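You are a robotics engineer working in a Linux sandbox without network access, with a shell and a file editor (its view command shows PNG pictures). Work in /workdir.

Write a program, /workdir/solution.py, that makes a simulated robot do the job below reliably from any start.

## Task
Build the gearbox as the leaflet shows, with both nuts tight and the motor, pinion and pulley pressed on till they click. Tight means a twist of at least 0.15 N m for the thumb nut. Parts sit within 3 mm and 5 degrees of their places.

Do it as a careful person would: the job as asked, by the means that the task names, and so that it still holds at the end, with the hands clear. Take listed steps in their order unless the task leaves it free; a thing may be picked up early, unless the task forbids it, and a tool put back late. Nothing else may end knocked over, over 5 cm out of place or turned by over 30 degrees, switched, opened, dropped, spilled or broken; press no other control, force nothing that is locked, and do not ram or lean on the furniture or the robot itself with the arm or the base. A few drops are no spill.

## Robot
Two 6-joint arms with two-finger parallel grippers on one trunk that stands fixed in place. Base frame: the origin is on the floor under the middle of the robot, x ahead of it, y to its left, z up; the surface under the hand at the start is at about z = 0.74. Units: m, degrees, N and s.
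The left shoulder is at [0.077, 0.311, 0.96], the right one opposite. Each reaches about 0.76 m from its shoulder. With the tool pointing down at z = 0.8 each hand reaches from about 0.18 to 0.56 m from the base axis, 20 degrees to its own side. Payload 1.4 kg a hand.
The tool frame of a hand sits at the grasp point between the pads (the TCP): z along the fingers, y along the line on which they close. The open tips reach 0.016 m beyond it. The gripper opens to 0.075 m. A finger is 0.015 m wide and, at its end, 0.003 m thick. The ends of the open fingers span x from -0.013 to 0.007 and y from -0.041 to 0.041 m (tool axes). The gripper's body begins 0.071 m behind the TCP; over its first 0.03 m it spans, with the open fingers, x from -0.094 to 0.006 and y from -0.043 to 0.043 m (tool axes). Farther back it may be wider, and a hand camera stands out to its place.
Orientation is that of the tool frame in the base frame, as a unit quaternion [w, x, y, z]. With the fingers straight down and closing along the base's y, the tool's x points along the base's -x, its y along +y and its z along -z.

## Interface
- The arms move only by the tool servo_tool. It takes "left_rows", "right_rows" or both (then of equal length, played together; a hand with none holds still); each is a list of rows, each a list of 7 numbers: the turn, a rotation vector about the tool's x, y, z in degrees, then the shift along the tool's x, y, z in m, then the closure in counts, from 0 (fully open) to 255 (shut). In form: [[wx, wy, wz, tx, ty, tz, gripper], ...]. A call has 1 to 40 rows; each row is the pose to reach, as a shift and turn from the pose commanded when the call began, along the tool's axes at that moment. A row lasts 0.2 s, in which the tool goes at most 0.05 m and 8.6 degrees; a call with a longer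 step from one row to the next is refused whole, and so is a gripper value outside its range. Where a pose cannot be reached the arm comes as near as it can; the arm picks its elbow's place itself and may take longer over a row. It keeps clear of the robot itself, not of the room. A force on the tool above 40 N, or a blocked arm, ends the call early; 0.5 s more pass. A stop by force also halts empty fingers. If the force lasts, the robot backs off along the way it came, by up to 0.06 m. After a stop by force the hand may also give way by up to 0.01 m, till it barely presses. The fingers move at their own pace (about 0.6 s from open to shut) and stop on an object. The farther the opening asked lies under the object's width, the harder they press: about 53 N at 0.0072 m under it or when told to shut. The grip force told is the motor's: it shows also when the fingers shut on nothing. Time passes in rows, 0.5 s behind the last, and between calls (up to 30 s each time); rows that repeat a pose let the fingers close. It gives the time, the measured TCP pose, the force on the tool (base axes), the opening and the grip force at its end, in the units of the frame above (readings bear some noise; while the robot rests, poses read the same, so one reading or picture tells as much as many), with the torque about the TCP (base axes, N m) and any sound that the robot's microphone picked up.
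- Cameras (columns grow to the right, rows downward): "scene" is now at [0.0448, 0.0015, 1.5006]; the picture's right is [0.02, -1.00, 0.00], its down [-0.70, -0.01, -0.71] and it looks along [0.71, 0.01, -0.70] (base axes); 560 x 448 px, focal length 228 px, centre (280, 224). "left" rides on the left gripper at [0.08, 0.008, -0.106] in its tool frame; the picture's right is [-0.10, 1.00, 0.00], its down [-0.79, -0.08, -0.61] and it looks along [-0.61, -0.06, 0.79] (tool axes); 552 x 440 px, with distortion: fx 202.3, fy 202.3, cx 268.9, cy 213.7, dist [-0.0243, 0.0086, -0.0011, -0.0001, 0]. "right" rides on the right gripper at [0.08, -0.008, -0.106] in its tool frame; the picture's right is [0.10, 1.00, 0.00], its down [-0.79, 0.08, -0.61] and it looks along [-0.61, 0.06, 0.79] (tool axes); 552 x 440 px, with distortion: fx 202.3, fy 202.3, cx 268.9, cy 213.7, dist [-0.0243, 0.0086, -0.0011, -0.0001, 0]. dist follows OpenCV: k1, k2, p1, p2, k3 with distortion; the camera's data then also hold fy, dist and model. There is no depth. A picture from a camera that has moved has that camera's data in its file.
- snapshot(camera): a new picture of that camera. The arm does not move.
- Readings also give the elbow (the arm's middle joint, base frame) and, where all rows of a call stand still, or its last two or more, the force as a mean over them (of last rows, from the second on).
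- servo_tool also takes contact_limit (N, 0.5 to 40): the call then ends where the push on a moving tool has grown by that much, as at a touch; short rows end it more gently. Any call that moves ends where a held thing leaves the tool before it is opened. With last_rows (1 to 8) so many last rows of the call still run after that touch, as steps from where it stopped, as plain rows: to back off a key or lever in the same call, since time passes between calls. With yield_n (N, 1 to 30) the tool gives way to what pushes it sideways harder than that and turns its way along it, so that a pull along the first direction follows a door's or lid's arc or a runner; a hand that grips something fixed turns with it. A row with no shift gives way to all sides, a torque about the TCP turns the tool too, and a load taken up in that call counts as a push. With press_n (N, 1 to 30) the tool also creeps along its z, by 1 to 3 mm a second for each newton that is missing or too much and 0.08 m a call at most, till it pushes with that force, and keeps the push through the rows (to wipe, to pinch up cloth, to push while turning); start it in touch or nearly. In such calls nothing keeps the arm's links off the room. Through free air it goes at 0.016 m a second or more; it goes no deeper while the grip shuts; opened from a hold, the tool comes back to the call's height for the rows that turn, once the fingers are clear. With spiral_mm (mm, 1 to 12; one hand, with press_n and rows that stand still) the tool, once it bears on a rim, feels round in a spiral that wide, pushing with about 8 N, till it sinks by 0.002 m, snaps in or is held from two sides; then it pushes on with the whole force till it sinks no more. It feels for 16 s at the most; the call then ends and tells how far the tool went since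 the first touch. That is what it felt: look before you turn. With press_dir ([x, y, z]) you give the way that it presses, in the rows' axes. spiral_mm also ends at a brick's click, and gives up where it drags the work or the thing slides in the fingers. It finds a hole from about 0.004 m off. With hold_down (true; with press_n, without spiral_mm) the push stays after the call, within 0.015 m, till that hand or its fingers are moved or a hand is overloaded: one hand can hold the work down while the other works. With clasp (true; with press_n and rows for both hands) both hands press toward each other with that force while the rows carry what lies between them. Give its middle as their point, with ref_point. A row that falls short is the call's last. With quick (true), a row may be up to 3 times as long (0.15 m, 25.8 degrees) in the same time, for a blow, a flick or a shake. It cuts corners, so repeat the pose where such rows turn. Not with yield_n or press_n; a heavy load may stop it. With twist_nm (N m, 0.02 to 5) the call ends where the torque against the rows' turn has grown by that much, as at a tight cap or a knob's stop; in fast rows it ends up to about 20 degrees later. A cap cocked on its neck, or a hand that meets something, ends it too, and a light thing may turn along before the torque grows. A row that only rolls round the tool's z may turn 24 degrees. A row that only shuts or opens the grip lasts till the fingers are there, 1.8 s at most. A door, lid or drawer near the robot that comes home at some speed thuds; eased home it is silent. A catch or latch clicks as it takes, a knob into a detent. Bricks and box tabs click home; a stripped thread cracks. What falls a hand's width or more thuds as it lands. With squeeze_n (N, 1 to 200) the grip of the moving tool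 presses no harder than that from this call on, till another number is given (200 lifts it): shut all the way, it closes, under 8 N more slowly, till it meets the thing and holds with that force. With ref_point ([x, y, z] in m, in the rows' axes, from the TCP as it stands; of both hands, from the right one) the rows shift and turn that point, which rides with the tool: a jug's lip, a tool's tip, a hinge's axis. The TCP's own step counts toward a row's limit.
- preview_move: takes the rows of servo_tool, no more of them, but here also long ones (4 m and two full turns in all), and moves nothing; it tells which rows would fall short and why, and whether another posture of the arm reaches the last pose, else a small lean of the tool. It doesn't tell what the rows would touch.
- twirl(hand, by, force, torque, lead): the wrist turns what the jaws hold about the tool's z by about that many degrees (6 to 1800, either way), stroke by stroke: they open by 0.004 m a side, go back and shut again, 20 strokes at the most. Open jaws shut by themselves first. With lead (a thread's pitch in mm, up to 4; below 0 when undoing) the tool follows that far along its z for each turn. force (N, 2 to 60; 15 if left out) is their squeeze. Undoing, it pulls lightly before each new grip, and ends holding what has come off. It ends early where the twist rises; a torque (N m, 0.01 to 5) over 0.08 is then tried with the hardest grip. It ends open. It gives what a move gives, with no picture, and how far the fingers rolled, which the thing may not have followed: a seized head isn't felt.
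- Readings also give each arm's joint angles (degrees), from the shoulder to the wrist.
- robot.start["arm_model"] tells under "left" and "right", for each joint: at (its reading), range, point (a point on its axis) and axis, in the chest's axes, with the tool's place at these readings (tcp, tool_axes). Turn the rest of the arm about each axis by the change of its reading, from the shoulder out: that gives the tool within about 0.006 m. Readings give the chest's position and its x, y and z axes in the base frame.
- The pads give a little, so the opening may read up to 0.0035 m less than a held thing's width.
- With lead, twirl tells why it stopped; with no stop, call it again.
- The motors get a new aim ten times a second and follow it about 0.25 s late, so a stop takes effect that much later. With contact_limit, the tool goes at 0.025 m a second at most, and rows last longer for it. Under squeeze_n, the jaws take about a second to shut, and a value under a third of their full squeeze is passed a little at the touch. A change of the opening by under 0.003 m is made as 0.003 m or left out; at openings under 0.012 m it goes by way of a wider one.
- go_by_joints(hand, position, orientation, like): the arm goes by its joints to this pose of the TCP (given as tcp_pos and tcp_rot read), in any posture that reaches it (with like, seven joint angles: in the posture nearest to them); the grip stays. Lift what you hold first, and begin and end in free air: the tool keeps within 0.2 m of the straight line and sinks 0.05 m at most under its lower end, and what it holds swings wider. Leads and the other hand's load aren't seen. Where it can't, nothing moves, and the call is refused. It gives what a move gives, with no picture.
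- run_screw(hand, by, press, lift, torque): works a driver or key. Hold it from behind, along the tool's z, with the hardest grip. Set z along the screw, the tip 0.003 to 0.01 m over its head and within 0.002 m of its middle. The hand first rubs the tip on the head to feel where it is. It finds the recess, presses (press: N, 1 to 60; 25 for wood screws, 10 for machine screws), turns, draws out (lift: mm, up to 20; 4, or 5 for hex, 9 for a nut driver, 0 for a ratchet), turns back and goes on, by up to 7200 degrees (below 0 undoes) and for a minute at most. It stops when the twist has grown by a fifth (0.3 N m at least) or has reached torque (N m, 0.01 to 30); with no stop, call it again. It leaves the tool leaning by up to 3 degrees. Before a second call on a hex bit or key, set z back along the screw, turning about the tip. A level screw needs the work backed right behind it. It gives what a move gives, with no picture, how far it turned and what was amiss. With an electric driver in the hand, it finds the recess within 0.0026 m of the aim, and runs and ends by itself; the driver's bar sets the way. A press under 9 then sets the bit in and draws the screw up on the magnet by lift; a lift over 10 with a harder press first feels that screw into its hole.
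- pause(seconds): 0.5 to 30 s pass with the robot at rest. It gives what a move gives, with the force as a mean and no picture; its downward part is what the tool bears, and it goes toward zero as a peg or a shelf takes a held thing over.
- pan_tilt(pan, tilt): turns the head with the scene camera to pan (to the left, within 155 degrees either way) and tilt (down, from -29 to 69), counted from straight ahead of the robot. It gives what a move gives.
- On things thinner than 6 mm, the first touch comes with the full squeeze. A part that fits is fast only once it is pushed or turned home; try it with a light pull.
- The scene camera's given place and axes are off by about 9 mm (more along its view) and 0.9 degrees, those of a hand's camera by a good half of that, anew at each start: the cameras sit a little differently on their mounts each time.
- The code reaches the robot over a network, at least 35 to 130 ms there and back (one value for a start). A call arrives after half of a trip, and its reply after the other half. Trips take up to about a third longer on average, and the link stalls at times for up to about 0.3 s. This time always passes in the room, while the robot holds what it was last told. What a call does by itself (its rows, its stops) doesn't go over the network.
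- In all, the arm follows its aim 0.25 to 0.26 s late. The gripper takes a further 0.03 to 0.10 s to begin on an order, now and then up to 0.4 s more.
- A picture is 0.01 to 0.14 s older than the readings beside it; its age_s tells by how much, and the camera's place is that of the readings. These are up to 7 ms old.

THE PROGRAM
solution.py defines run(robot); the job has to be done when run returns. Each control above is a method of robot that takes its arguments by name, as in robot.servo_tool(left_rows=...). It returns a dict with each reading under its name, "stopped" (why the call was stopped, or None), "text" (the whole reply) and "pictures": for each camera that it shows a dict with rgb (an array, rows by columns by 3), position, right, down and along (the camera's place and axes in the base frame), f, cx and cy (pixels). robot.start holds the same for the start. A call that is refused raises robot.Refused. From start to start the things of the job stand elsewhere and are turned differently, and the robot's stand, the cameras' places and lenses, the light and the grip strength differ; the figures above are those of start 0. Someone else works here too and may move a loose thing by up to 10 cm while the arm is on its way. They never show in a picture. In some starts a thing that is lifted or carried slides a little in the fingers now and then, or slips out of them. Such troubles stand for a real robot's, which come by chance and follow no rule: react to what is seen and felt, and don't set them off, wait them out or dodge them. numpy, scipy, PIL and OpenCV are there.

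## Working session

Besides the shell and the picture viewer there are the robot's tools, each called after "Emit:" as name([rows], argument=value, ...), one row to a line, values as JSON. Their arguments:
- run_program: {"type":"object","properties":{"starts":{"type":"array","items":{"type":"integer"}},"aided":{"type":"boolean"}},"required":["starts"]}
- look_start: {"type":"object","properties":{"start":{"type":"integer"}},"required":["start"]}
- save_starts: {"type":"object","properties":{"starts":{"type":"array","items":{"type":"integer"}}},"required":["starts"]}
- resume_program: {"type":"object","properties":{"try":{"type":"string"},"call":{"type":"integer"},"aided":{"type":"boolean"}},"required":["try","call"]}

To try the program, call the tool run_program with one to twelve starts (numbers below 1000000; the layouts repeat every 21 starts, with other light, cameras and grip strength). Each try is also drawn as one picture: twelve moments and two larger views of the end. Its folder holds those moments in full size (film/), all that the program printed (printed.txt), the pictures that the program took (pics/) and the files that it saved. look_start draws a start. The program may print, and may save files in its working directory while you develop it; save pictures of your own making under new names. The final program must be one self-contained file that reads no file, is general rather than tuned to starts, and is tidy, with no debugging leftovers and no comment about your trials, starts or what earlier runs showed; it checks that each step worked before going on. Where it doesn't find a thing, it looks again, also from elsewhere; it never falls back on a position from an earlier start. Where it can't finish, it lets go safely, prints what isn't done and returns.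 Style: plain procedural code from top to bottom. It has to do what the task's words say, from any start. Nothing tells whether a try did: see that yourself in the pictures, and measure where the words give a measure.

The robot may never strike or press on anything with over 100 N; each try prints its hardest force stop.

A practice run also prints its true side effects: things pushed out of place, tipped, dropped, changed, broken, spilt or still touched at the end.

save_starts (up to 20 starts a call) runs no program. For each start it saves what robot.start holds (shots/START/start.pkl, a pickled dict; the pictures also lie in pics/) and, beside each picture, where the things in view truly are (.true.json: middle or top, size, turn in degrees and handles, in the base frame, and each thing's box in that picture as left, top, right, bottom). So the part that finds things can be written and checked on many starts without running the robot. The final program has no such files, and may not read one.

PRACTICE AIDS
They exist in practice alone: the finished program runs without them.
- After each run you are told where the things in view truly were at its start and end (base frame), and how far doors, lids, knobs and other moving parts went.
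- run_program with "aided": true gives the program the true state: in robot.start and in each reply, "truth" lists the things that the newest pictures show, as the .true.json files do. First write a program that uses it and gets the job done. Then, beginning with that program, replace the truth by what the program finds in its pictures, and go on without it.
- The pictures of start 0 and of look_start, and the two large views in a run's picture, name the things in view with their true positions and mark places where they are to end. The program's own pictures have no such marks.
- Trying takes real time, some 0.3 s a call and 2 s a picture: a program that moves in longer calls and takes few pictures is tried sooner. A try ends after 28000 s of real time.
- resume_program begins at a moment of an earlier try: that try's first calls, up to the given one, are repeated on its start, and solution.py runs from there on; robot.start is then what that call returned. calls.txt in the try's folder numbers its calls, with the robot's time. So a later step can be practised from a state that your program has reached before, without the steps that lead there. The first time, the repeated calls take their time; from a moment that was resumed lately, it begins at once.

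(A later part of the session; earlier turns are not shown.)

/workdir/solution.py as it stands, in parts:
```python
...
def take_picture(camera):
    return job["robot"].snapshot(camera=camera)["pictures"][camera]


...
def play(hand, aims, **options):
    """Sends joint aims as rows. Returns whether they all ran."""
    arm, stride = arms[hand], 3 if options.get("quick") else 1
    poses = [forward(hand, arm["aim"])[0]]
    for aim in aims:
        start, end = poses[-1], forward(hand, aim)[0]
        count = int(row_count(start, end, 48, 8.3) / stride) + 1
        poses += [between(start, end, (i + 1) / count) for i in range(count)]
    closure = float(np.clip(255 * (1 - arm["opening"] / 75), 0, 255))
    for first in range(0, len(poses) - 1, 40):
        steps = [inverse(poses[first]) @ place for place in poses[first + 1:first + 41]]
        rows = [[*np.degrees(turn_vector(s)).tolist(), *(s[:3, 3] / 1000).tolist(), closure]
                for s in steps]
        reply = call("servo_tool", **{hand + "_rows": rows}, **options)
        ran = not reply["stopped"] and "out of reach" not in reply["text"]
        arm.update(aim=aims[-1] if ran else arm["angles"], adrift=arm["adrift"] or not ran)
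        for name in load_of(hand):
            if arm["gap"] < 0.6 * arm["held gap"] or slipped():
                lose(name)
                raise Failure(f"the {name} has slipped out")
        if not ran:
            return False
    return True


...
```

```bash
cd /workdir; cp solution.py dev/final_023.py; md5sum solution.py; ls runs/023_start55; head -75 runs/023_start55/calls.txt | tr '\n' ';' | sed 's/servo_tool/sv/g; s/snapshot/PIC/g'; echo; ls runs/023_start55/pics | grep png | head -40 | tr '\n' ' '
```

```text
d3b69b40c3d2b4b28b9e745da27ccdeb  solution.py
calls.txt
film
film.png
pics
printed.txt
solution.py
1 1.0 s go_by_joints;2 2.0 s go_by_joints;3 3.2 s pan_tilt;4 3.3 s PIC;5 6.7 s sv;6 10.1 s sv;7 12.1 s sv;8 12.2 s PIC;9 14.5 s sv;10 14.6 s PIC;11 18.4 s sv;12 18.4 s PIC;13 22.4 s sv;14 22.4 s PIC;15 42.5 s sv;16 42.5 s PIC;17 49.4 s sv;18 49.5 s PIC;19 53.9 s sv;20 54.1 s PIC;21 65.9 s sv;22 70.0 s sv;23 70.1 s PIC;24 70.5 s PIC;25 73.0 s sv;26 73.1 s PIC;27 74.6 s sv;28 76.6 s sv;29 81.0 s sv;30 81.1 s PIC;31 81.5 s PIC;32 83.4 s sv;33 85.1 s sv;34 86.7 s sv;35 88.1 s sv;36 91.3 s sv;37 92.3 s sv;38 97.4 s sv;39 98.5 s sv;40 99.5 s sv;41 100.5 s sv;42 101.5 s sv;43 103.3 s sv;44 104.6 s sv;45 105.6 s sv;46 110.6 s sv;47 110.7 s PIC;48 111.1 s PIC;49 111.5 s PIC;50 115.5 s sv;51 116.5 s sv;52 116.6 s PIC;53 117.0 s PIC;54 120.5 s sv;55 121.5 s sv;56 121.6 s PIC;57 122.0 s PIC;58 123.4 s sv;59 125.7 s sv;60 125.8 s PIC;61 126.2 s PIC;62 129.2 s sv;63 130.0 s go_by_joints;64 132.5 s sv;65 135.6 s sv;66 135.7 s PIC;67 136.2 s PIC;68 141.9 s sv;69 141.9 s PIC;70 145.5 s sv;71 145.6 s PIC;72 149.4 s sv;73 149.5 s PIC;74 153.4 s sv;75 153.5 s PIC;
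000_left.png 000_right.png 000_scene.png 004_scene.png 009_left.png 011_right.png 014_left.png 016_right.png 019_left.png 022_left.png 024_left.png 028_right.png 029_left.png 032_left.png 037_left.png 038_right.png 059_right.png 060_left.png 061_right.png 065_left.png 066_right.png 069_left.png 070_right.png 074_left.png 075_right.png 081_right.png 082_left.png 085_left.png 087_right.png 090_left.png 092_right.png 095_left.png 097_right.png 100_left.png 102_right.png 105_left.png 107_right.png 110_left.png 112_right.png 115_left.png 
```

View /workdir/runs/023_start55/film.png

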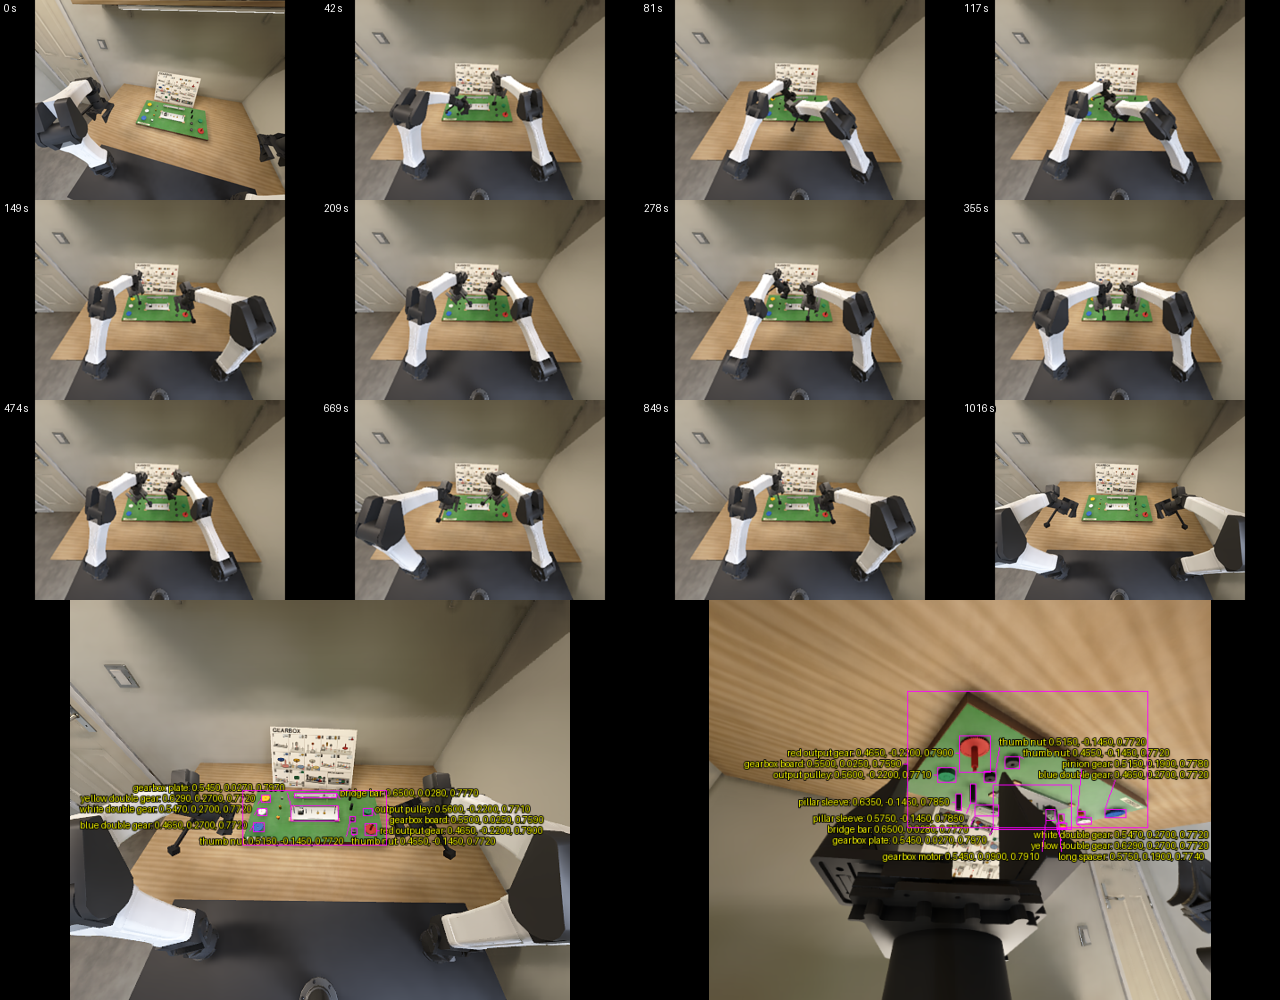

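```bash
cd /workdir; md5sum solution.py dev/final_023.py; wc -l solution.py src/*.py; ls runs | tail -20
```

```text
d3b69b40c3d2b4b28b9e745da27ccdeb  solution.py
d3b69b40c3d2b4b28b9e745da27ccdeb  dev/final_023.py
  2131 solution.py
   257 src/a_shapes.py
   254 src/b_state.py
   328 src/c_vision.py
   174 src/d_motion.py
   175 src/e_search.py
   273 src/f_plan.py
   263 src/g_skills.py
   308 src/h_parts.py
   125 src/i_run.py
  4288 total
022_start56
022_start63
022_start65
022_start68
022_start69
022_start73
022_start77
022_start94
023_start115
023_start18
023_start19
023_start20
023_start42
023_start43
023_start45
023_start46
023_start49
023_start55
023_start90
023_start98
```

```bash
cd /workdir; cat src/h_parts.py
```

```text
# ---------------------------------------------------------------- handling parts

MOVED = spread((6, 6, 0), 0)
SLID = spread((4, 0.3, 4), (0.5, 10, 0.5))
ROLLED = spread((4, 0.4, 4), 4)


def take_hold(hand, name):
    """Tells the filter that the part now rides between the pads."""
    arms[hand]["held gap"], place = arms[hand]["gap"], where(name)
    if name == "bridge":
        frames[name]["local"] = place @ arms[hand]["drawn"]
        attach(name, hand)
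        local = frames[name]["local"]
        set_frame(name, hand, pose((0, -middle_of(name, local)[1], 0)) @ local, ROLLED)
        return
    if tipped_over(name):
        attach(name, hand)
        doubt(name, spread((1, 2, 1), 2))
        return
    frames[name].update(parent=None, local=place @ yawed(heading_of(where(hand)) - heading_of(place)))
    attach(name, hand)
    local = frames[name]["local"]
    doubt(name, spread((0.4, 2, 0.4), (2, 1, 2)))
    axis = unit(local[:3, 2] * (1, 0, 1))
    square = pose(local[:3, 3] * (1, 0, 1), turn(np.cross(local[:3, 2], axis)) @ local[:3, :3])
    constrain(name, hand, square, spread((np.inf, 0.15, np.inf), (0.4, np.inf, 0.4)))


def tool_over(hand, name, height):
    """The tool's pose that holds a part upright over its seat, with its foot at a height."""
    goal = lifted(seat_of(name), height - PARTS[name]["seat"])
    return goal @ yawed(0 if name == "bridge" else arms[hand]["put"]) @ inverse(frames[name]["local"])


def foot_height(name):
    """The height of the highest point of a part's underside."""
    corners = corners_of(name)
    return carried(where(name, "plate"), corners[corners[:, 2] == 0])[:, 2].max()


def on_its_pin(name):
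    return np.hypot(*offset_of(name)[:2]) < 5 and foot_height(name) < PARTS[name]["entry"] - 2.5


def seated(name):
    return on_its_pin(name) and foot_height(name) < PARTS[name]["seat"] + 1.8


def go_and_watch(hand):
    """Sends a hand to its watching pose, if it is not there and the way is free."""
    goal = arms[hand]["watch"]
    arms[hand]["opening"] = 75
    note('   watch', None if goal is None else (goal[:3, 3], heading_of(goal)))
    if goal is not None and row_count(where(hand), goal, 25, 10) > 1 and route(hand, goal):
        travel(hand, goal, False)
        look(hand)


def let_go(hand):
    arm = arms[hand]
    for name in load_of(hand):
        attach(name, None)
        doubt(name, spread((0.5, 0.5, 2), 1))
    set_opening(hand, arm["gap"] + 10)
    move(hand, drawn_back(where(hand), min(arm["above"] + 3, 35)), step=10)


def check_place(hand, name):
    """Makes sure that a part lies before the fingers. If it was missed at this very place and
    then found there again, it only shows badly."""
    part = PARTS[name]
    if confirm(name, MOVED, hand) < 0 and np.linalg.norm(where(name)[:3, 3] - part["missed at"]) > 4:
        part["missed at"] = where(name)[:3, 3]
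        lose(name)
        raise Failure(f"the {name} is not where it was")


def fetch(name, plan):
    """Takes hold of a part as planned, and returns the hand."""
    if plan is None:
        raise Failure(f"there is no way to take hold of the {name}")
    hand, grip, above, to_fit = plan["hand"], plan["grip"], plan["above"], "put" in plan
    note('=====', name, hand, 'tilt %.0f' % (180 - tipping_of(grip)), heading_of(grip), plan.get("put"), to_fit)
    arm = arms[hand]
    arm.update(plan)
    travel(hand, drawn_back(standing(name) @ grip, above))
    if to_fit:
        arms[OTHER[hand]]["watch"] = plan_watch(OTHER[hand], name)
        go_and_watch(OTHER[hand])
    check_place(hand, name)
    move(hand, drawn_back(standing(name) @ grip, above - 7), standing(name) @ grip, step=10)
    check_place(hand, name)
    goal = standing(name) @ grip
    settle(hand, goal, drawn_back(goal, 6), 2, 1.4, 5)
    too_high = where(hand)[2, 3] - goal[2, 3]
    if too_high > 1.2:
        lower(hand, too_high)
    note('pick', where(name)[:3, 3], 'off', where(hand)[:3, 3] - (standing(name) @ grip)[:3, 3])
    set_opening(hand, 0, squeeze_n=200)
    note('gap', arm["gap"], job["reply"][hand + "_finger_force"])
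    PARTS[name].update(tried=True, fast=PARTS[name]["fast"] and seated(name))
    too_wide = arm["gap"] - PARTS[name]["width"] + 1.5
    if to_fit and name == "motor" and too_wide > 1.5:
        let_go(hand)
        if too_wide > 4:
            put_in_mind(name, standing(name) @ yawed(90))
        else:
            inspect(name)
        raise Failure("the motor was not caught by its flats")
    if arm["gap"] < 4 or (to_fit and abs(too_wide) > 3.5):
        lose(name)
        raise Failure(f"the fingers missed the {name}")
    take_hold(hand, name)
    return hand


def lift(hand, name):
    """Lifts a held part. Near its pin it may be fast, so there it is tried with a light pull first."""
    start = where(hand)
    if np.hypot(*offset_of(name)[:2]) < 12:
        move(hand, lifted(start, 11), step=5)
        if where(hand)[2, 3] < start[2, 3] + 4:
            move(hand, start, step=5)
            let_go(hand)
            inspect(name)
            raise Failure(f"the {name} is fast on its pin")
    move(hand, lifted(start, 22), step=10)


def put_down(hand, name):
    """Sets a held part down on a free spot, turned as far upright as the wrist allows."""
    goal = plan_put_down(hand, name)
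    lift(hand, name)
    note('put down', goal[:3, 3], heading_of(goal), 'tilt %.0f' % (180 - tipping_of(goal)), tipping_of(goal @ frames[name]["local"]))
    travel(hand, lifted(goal, 16))
    look(hand)
    settle(hand, lifted(goal, 3), lifted(goal, 9), 3, 1.5, 3)
    lower(hand, where(hand)[2, 3] - goal[2, 3] + 0.5)
    arms[hand]["above"] = 35
    let_go(hand)
    inspect(name)


def check_hold(hand, name):
    """Sees with both cameras where the part sits in the fingers. Returns whether that worked."""
    doubt(name, ROLLED / 2 if name == "bridge" else SLID / 10)
    seen = confirm(name, ROLLED if name == "bridge" else SLID, hand, OTHER[hand])
    note_held(hand, name, [agreement([v], name) for v in job["views"][-2:]])
    return seen >= 0


def bear_down(hand, name, height, newtons):
    """The aim that presses a part down when its foot is at a height."""
    angles = angles_for(hand, tool_over(hand, name, height))[0]
    return angles + arms[hand]["drag"].mean(0) + strain(hand, angles, seat_of(name)[:3, 3], newtons)


def wiggle(hand, name, radius, degrees):
    """Presses a part lightly on what it rests on and moves it round in small circles."""
    arm, tool, foot = arms[hand], where(hand), where(name)[:3, 3]
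    middle = bear_down(hand, name, foot[2] - 1, 3.5)
    aims = []
    for angle in np.arange(12) * np.pi / 3:
        shift = pose((radius * np.cos(angle), radius * np.sin(angle), 0))
        moved = shift @ yawed_about(foot, degrees * np.sin(1.5 * angle)) @ tool
        aims.append(middle + angles_for(hand, moved)[0] - arm["angles"])
    play(hand, aims + [middle])
    note_status('wiggle', hand, name)


def enter(hand, name):
    """Carries a part to its pin and threads it on."""
    entry = PARTS[name]["entry"]
    lift(hand, name)
    if name == "bridge":
        confirm(name, ROLLED, hand)
    for _ in range(3):
        travel(hand, tool_over(hand, name, entry + 7))
        go_and_watch(OTHER[hand])
        for _ in range(2 if name == "bridge" else 1):
            sure = check_hold(hand, name)
            settle(hand, tool_over(hand, name, entry + 4), tool_over(hand, name, entry + 10), 0.9, 2, 3)
        if not sure:
            continue
        lower(hand, where(name)[2, 3] - entry + 4)
        note_status('down', hand, name)
        for radius in (1.5, 2, 2.7):
            if on_its_pin(name):
                return
            if radius > 1.5 and not check_hold(hand, name):
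                break
            wiggle(hand, name, radius, radius / 2 * (name in ("motor", "bridge")))
        if on_its_pin(name):
            return
    raise Failure(f"the {name} does not go on")


def press(hand, name):
    """Presses a part harder and harder till it clicks.

    The arm gives up the last forces after a moment, so those calls ease off before they end."""
    height = PARTS[name]["seat"]
    park(OTHER[hand])
    for newtons in (9, 14, 19, 24, 31, 38):
        forces = [newtons] * 2 if newtons < 25 else [22, *[newtons] * 5, 14]
        play(hand, [bear_down(hand, name, height, force) for force in forces], quick=newtons > 25)
        note_status('press %d' % newtons, hand, name)
        if PARTS[name]["fast"]:
            return
        if np.linalg.norm(offset_of(name)) > 6 + newtons / 3:
            play(hand, [bear_down(hand, name, PARTS[name]["entry"] + 10, 0)])
            raise Failure(f"the {name} gives way sideways")


def seat(hand, name):
    """Slides a part down its pin, and presses it home if it has to click."""
    part = PARTS[name]
    heights = np.linspace(where(name)[2, 3], part["seat"], int(abs(offset_of(name)[2]) / 4) + 2)[1:]
    path = [angles_for(hand, tool_over(hand, name, height))[0] for height in heights]
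    play(hand, led(hand, path, 2) + [bear_down(hand, name, part["seat"], 3)])
    note_status('seat', hand, name)
    for degrees in (4, 8, 0):
        if name in PRESSED and not part["fast"] and offset_of(name)[2] < 4:
            press(hand, name)
        play(hand, [bear_down(hand, name, part["seat"], 0.8)] * 2)
        go_and_watch(OTHER[hand])
        check_hold(hand, name)
        if (part["fast"] if name in PRESSED else seated(name)) or not degrees:
            return
        wiggle(hand, name, 2.5 if name == "bridge" else 1, degrees if name.endswith("gear") else 0.5)


def swing(hand, name, tool, heading, newtons=0, **options):
    """Turns a tool pose about a nut's axis to a heading, pressing down along the axis.

    Returns whether the fingers slipped round the nut."""
    axis, path = seat_of(name)[:3, 3], [arms[hand]["angles"]]
    degrees = heading - heading_of(tool)
    for angle in np.linspace(0, degrees, int(abs(degrees) / 7.5) + 2)[1:]:
        path.append(angles_for(hand, yawed_about(axis, angle) @ tool, path[-1])[0])
    forces = newtons * np.minimum(np.arange(len(path) - 1)[::-1] / 3, 1)
    aims = [aim + strain(hand, angles, axis, force)
            for aim, angles, force in zip(led(hand, path[1:]), path[1:], forces)]
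    if not play(hand, aims, **options) and not slipped():
        raise Failure(f"the {hand} arm was stopped at the {name}")
    return slipped()


def tighten(hand, name, degrees):
    """Turns a nut on in small steps under a hard grip. Returns whether the wrist felt it go tight.

    The joints' friction shows in the twist, so it has to be well above what the nut needs."""
    set_opening(hand, 0, squeeze_n=200)
    arm, tool, axis = arms[hand], where(hand), seat_of(name)[:3, 3]
    lead, angles, twists = arm["aim"] - arm["angles"], arm["angles"], [0] * 10
    for angle in range(4, degrees + 1, 4):
        before, angles = angles, angles_for(hand, yawed_about(axis, -angle) @ tool, angles)[0]
        lead = np.clip(lead + 6 * (angles - before), *arm["drag"])
        if not play(hand, [angles + lead]) and not slipped():
            raise Failure(f"the {hand} arm was stopped at the {name}")
        note_status('tighten %d head %.1f' % (angle, heading_of(where(hand))), hand, name)
        twists.append(job["reply"][hand + "_moment"][2])
        if np.mean(twists[-3:]) > 0.45 or np.mean(twists[-10:]) > 0.32:
            return True
    return False


def catch_thread(hand, name, start, end):
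    """Turns a nut back under a light push, so that it drops into the thread, and then on."""
    swing(hand, name, where(hand), start, 2.5, squeeze_n=14)
    swing(hand, name, where(hand), end, 3.5)
    confirm(name, SLID / 4, hand)
    note_status('first turn %d %d' % (start, end), hand, name)
    if foot_height(name) > PARTS[name]["entry"] - 2 or np.hypot(*offset_of(name)[:2]) > 8:
        raise Failure(f"the {name} has not caught the thread")


def screw_on(hand, name):
    """Runs a nut down stroke by stroke under a light grip, which slips once it is down."""
    part, tilt, stuck = PARTS[name], arms[hand]["tilt"], False
    park(OTHER[hand])
    start, end = sweep_of(hand, name, tilt)
    if offset_of(name)[2] > 3:
        catch_thread(hand, name, start, end)
    height = where(name, "plate")[2, 3]
    set_frame(name, "plate", pose((0, part["y"], height)), spread((0.3, 0.3, 1), 0.5))
    for stroke in range(30):
        set_opening(hand, 42)
        if confirm(name, spread((0.5, 0.5, 2), 0), hand) < 0 and not stroke:
            lose(name)
            raise Failure(f"the {name} has come off")
        note('     open', stroke, offset_of(name), truth(name))
        swing(hand, name, standing(name) @ grip_pose(name, heading_of(where(hand)), tilt), start)
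        if stuck or offset_of(name)[2] < 0.3 or stroke * (start - end) > 8 * 360:
            part["fast"], stuck = tighten(hand, name, start - end), False
            if part["fast"]:
                return
        else:
            set_opening(hand, 0, squeeze_n=14)
            stuck = swing(hand, name, where(hand), end, 3.5 if stroke < 3 else 0)
            note_status('turned', hand, name)
        sunk = np.clip(offset_of(name)[2], 0, PITCH * (start - end) / 360)
        frames[name]["local"] = lifted(frames[name]["local"], -sunk)
        doubt(name, spread((0, 0, 0.3), 0))
    raise Failure(f"the {name} does not get tight")
```

```bash
cd /workdir; cat src/i_run.py src/e_search.py
```

```text
# ---------------------------------------------------------------- the job

def set_up(robot):
    """Starts the filter, finds the board and the parts, and notes the pegs that they stand on."""
    job.update(robot=robot)
    frames["board"] = dict(parent=None, local=pose(), solids=board())
    frames["pegs"] = dict(parent=None, local=pose(), solids=[])
    for name in ("base", "earlier camera", *PARTS):
        set_frame(name, None, pose(), spread(0, 0))
    set_frame("plate", None, pose((-5, 2.5, 0)), spread((1, 1, 0), (0, 0, 0.4)), plate())
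    for part in PARTS.values():
        part.update({"tried": False, "fast": False, "missed at": np.inf})
    for hand in HANDS:
        set_up_hand(hand, robot.start)
        arms[hand].update(opening=75, drag=np.array([-DRAG, DRAG]), aligned=False)
    for hand in HANDS:
        jump(hand, tool_at((330, SIDE[hand] * 400, 1000), 0, 25))
    find_board()
    for hand in HANDS:
        move(hand, on_side(hand, *LOOKOUTS[0]))


def add_pegs():
    """The parts are served on pegs, which stay behind."""
    for name in PARTS:
        if known(name) and name not in ("bridge", "motor"):
            x, y, z = where(name)[:3, 3]
            frames["pegs"]["solids"].append(prism(circle(2.5, 8) + (x, y), z, min(z + 9, 14), "wood", ""))


def free_hands():
    """Leaves a held part on its pin, or else on a free spot."""
    for hand in HANDS:
        for name in load_of(hand):
            if not on_its_pin(name):
                put_down(hand, name)
        if arms[hand]["opening"] == 0:
            let_go(hand)


def done(name):
    return known(name) and seated(name) and (PARTS[name]["fast"] or name not in PRESSED + NUTS)


def fit_part(name):
    """One go at a part, from whatever state it is in."""
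    free_hands()
    if not known(name):
        survey()
    if not known(name):
        raise Failure(f"the {name} is not to be seen")
    if done(name):
        return
    plan = None if tipped_over(name) else plan_grip(name)
    if plan is None:
        put_down(fetch(name, plan_rescue(name)), name)
        return
    hand = fetch(name, plan)
    if not on_its_pin(name):
        enter(hand, name)
    if name in NUTS:
        screw_on(hand, name)
    else:
        seat(hand, name)
    let_go(hand)
    seen = confirm(name, spread(2, 3), hand, OTHER[hand])
    note('LEFT', name, seen, offset_of(name), lean_of(name), 'fast', PARTS[name]["fast"], truth(name))
    if seen < 0 and not PARTS[name]["fast"]:
        inspect(name)


def build(name):
    """Fits a part, starting over where a step fails. Returns whether it is done."""
    for _ in range(12):
        try:
            fit_part(name)
            if done(name):
                return True
        except (Failure, ValueError) as failure:
            print(f"At the {name}: {failure}.")
            note('FAILURE', failure, '' if isinstance(failure, Failure) else _tb.format_exc())
    return False


def sink_till_touch(hand):
    solids = solids_at(hand, where(hand))
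    lowest = min(carried(place, shape["corners"])[:, 2].min() for _, place, shape in solids)
    play(hand, led(hand, joint_path(hand, [lifted(where(hand), -lowest)], 10)), contact_limit=6)


def finish():
    """Lets go of what is held, if need be right below the hand, and takes the hands away."""
    try:
        free_hands()
    except Failure as failure:
        print(f"At the end: {failure}.")
    for hand in HANDS:
        try:
            if arms[hand]["opening"] == 0:
                sink_till_touch(hand)
                let_go(hand)
            park(hand)
        except Failure as failure:
            print(f"At the end: {failure}.")


def run(robot):
    try:
        set_up(robot)
    except Failure as failure:
        print(f"Nothing is built: {failure}.")
        return
    left_to_do = list(PARTS)
    try:
        survey(undisturbed=True)
        add_pegs()
        inspect("motor")
    except Failure as failure:
        print(f"At the survey: {failure}.")
    while left_to_do and build(left_to_do[0]):
        left_to_do.pop(0)
    finish()
    print("Not done: " + ", ".join(left_to_do) + "." if left_to_do else "The gearbox is built.")


# ---------------------------------------------------------------- finding things

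def find_board():
    """Places the robot on the bench by the green board in the head camera's picture."""
    for pan, tilt in ((0, 50), (30, 50), (-30, 50), (0, 65), (0, 30)):
        call("pan_tilt", pan=pan, tilt=tilt)
        picture = take_picture("scene")
        view, eye = make_view("scene", picture), camera_pose(picture)
        set_up_camera("scene", "base", eye, 1.8)
        green = cv2.morphologyEx(view["green"].astype(np.uint8), cv2.MORPH_OPEN, np.ones((3, 3)))
        count, labels, stats, _ = cv2.connectedComponentsWithStats(green)
        for label in sorted(range(1, count), key=lambda i: -stats[i, cv2.CC_STAT_AREA])[:4]:
            sight = rays(view, eye, np.argwhere(labels == label)[:, ::-1] * 1.0)
            spots = eye[:3, 3] + sight * ((765 - eye[2, 3]) / np.minimum(sight[:, 2:], -0.05))
            middle, sides, angle = cv2.minAreaRect(spots[:, :2].astype(np.float32))
            if abs(max(sides) - 600) > 70 or abs(min(sides) - 290) > 50:
                continue
            heading = (angle + (90 if sides[0] > sides[1] else 0) + 90) % 180 - 90
            bench = pose((*middle, 765)) @ yawed(heading)
            set_frame("base", None, inverse(bench), spread((15, 15, 6), (0.2, 0.2, 1.5)))
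            fit(view)
            if agreement([view], "board")[0] > 0.4:
                return
    raise Failure("the board is not to be seen")


def explain(view):
    """Notes how far the known things let the eye see, and how well they account for each pixel."""
    solids, size, tint = scenery([*ARM_FRAMES, "pegs"]) + view["hands"], view["green"].shape, view["tint"]
    pixels = np.argwhere(np.ones((size[0] // 2, size[1] // 2)))[:, ::-1] * 2.0 + 0.5
    depth, hit, _ = cast(view["eye"][:3, 3], rays(view, view["eye"], pixels), solids, 0.5)
    view["depth"], hit = (a.reshape(size[0] // 2, -1).repeat(2, 0).repeat(2, 1) for a in (depth, hit))
    stuffs = np.array([shape["stuff"] for _, _, shape in solids] + ["room"])
    view["open"] = ~np.isin(stuffs, ("room", "finger", "hand", "lens"))[hit]
    shaded = view["green"] & (likeness(tint, "teal", 1) < 0.3)
    view["explained"] = np.maximum(likeness(tint, "board", 1), shaded * np.clip(2 + 2 * tint[..., 2], 0, 1))
    for stuff in set(stuffs) & set(COLOURS) - {"board"}:
        own = cv2.dilate((stuffs == stuff)[hit].astype(np.uint8), np.ones((5, 5))) > 0
        fits = likeness(tint[own], stuff, 0) + likeness(tint[own], stuff, 1)
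        view["explained"][own] = np.maximum(view["explained"][own], np.minimum(2 * fits, 1))
    view["gains"] = {}


def gain_map(view, stuff, top):
    """How much better a stuff accounts for each pixel than the known things do."""
    if (stuff, top) not in view["gains"]:
        alike = np.minimum(1.5 * likeness(view["tint"], stuff, top), 1)
        view["gains"][stuff, top] = (alike - view["explained"]) / (alike + view["explained"] + 0.2)
    return view["gains"][stuff, top]


def skin(name, rest, sight):
    """Evenly spread points on the side of a part that is in sight, the stuff and face at each,
    and the area that they cover."""
    right = unit(np.cross(sight, UP))
    plane = np.array([right, np.cross(sight, right)])
    outline = carried(rest, corners_of(name)) @ plane.T
    rows, sides = 21 if name == "bridge" else 11, np.ptp(outline, axis=0)
    marks = (np.argwhere(np.ones((rows, rows))) + 0.5) / rows
    origin = -2000 * sight
    directions = unit((outline.min(0) + marks * sides) @ plane - origin)
    depth, hit, normal = cast(origin, directions, [(name, rest, shape) for shape in SHAPES[name]], -0.7)
    met = np.flatnonzero(hit >= 0)
    faces = [(SHAPES[name][hit[i]]["stuff"], int(normal[i, 2] > 0.7)) for i in met]
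    return origin + directions[met] * depth[met, None], faces, sides.prod() * len(met) / rows ** 2


def pixels_of(view, points):
    """The rows and columns at which bench points fall, and whether they would show there."""
    pixels = project(view, view["eye"], points)
    shown = in_picture(view, pixels, 2)
    column, row = np.moveaxis(np.where(shown[..., None], pixels + 0.5, 0).astype(int), -1, 0)
    shown &= view["depth"][row, column] > np.linalg.norm(points - view["eye"][:3, 3], axis=-1) - 12
    return row, column, shown & view["open"][row, column]


def scores(views, name, rest, spots):
    """How much better the pictures are explained by the part resting at each spot."""
    gain, shows = np.zeros((2, len(spots)))
    for view in views:
        sights = spots - view["eye"][:3, 3]
        near = np.minimum(220 / np.linalg.norm(sights, axis=1), 2) ** 2
        kinds, kind = np.unique((unit(sights) * 3).round(), axis=0, return_inverse=True)
        for own in (kind == number for number in range(len(kinds))):
            sight = unit(sights[own].mean(0) + 1e-6)
            local, faces, area = skin(name, rest, sight)
            size = area / skin(name, pose(), sight)[2] if tipping_of(rest) > 1 else 1
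            row, column, shown = pixels_of(view, spots[own, None] + local)
            better = [gain_map(view, *face)[row[:, i], column[:, i]] for i, face in enumerate(faces)]
            gain[own] += near[own] * size * (np.transpose(better) * shown).mean(1)
            shows[own] += near[own] * shown.mean(1)
    return gain / (shows + 0.2)


def grid(middle, half_x, half_y, step):
    x, y = np.mgrid[-half_x:half_x + 0.1:step, -half_y:half_y + 0.1:step]
    return np.c_[x.ravel(), y.ravel(), 0 * x.ravel()] + middle


def ground(name):
    """Places for a part on the board and on top of what is known to stand on it."""
    sky = 1e5 * UP
    directions = unit(grid((0, 0, 0), 144, 298, 4) - sky)
    spots = sky + directions * cast(sky, directions, obstacles())[0][:, None]
    if name == "bridge":
        heights = spots[:, 2].reshape(73, -1)
        spots[:, 2] = cv2.dilate(heights * (heights < 11), np.ones((7, 51))).ravel()
    return spots


def search(views, name, spots, rest, yaws):
    """The score and the pose of the likeliest place for a part that rests in a given way."""
    corners = carried(rest, corners_of(name))
    hints = np.zeros(len(spots))
    for view in views:
        best = np.max([gain_map(view, shape["stuff"], top) for shape in SHAPES[name] for top in (0, 1)], 0)
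        row, column, shown = pixels_of(view, spots + UP * (corners[:, 2].max() - 3))
        hints += shown * cv2.dilate(np.maximum(cv2.blur(best, (3, 3)), 0), np.ones((5, 5)))[row, column]
    spots = spots[np.argsort(-hints)[:np.clip((hints > 0.1).sum(), 1, 2500 if name == "bridge" else 600)]]
    step = 4
    while step >= 1:
        table = np.array([scores(views, name, yawed(yaw) @ rest, spots) for yaw in yaws])
        i, j = np.unravel_index(table.argmax(), table.shape)
        found = table[i, j], pose(spots[j]) @ yawed(yaws[i]) @ rest
        step /= 2
        spots = grid(spots[j], 2 * step, 2 * step, step)
        if len(yaws) > 1:
            yaws = yaws[i] + (yaws[1] - yaws[0]) / 2 * np.arange(-1, 2)
    return found


def seek(views, name, spots, rests):
    """Scores and poses of the likeliest places for a part, one for each way to rest, the best first."""
    part, found = PARTS[name], []
    for view in views:
        explain(view)
    for degrees in rests:
        yaws = np.arange(0, 360, 20) if degrees % 180 else [0]
        if degrees == 0:
            yaws = {"bridge": np.arange(-84, 85, 6), "motor": np.arange(-90, 90, 30)}.get(name, yaws)
        rest = resting(name, turn((np.radians(degrees), 0, 0)))
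        found.append(search(views, name, spots, rest, yaws))
        if degrees == 90 and name not in EITHER_WAY:
            about_face = heading_of(found[-1][1] @ inverse(rest)) + np.array([160, 180, 200])
            found.append(search(views, name, spots, rest, about_face))
    if part["tried"]:
        on_pin = seat_of(name)[:3, 3] + np.arange(part["entry"] - part["seat"] + 1)[:, None] * UP
        score, place = search(views, name, on_pin, yawed(90 * (name == "motor")), [0])
        found.append((1.2 * score, place))
    note('   seek', name, [('%.2f' % s, int(tipping_of(p)), middle_of(name, p).round().tolist()) for s, p in found])
    return sorted(found, key=lambda pair: -pair[0])


def put_in_mind(name, place):
    """Enters a part that was found into the filter. On the bare board its height is known."""
    aloft = carried(place, corners_of(name))[:, 2].min() > 1
    if tipping_of(place) > 1:
        sigmas = spread((2.5, 2.5, 0.3 + aloft), (1.5 + 1.5 * aloft, 1.5 + 1.5 * aloft, 10))
    elif name == "bridge":
        sigmas = spread((2.5, 2.5, 1.5), (1.5 * PARTS[name]["tried"], 0, 2))
    else:
        sigmas = spread((2.5, 2.5, 1.5 * aloft), (0, 0, 15 * (name == "motor")))
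    set_frame(name, None, place, sigmas, SHAPES[name])


def try_place(views, name, place):
    """Fits a part's edges in earlier pictures, beginning at a guess. Returns the share that shows."""
    put_in_mind(name, place)
    views = [dict(view, frame="earlier camera") for view in views]
    for view in views:
        set_frame("earlier camera", None, view["eye"], spread(0.3, 0.1))
        fit(view, earlier=True)
    return agreement(views, name)[0]
```

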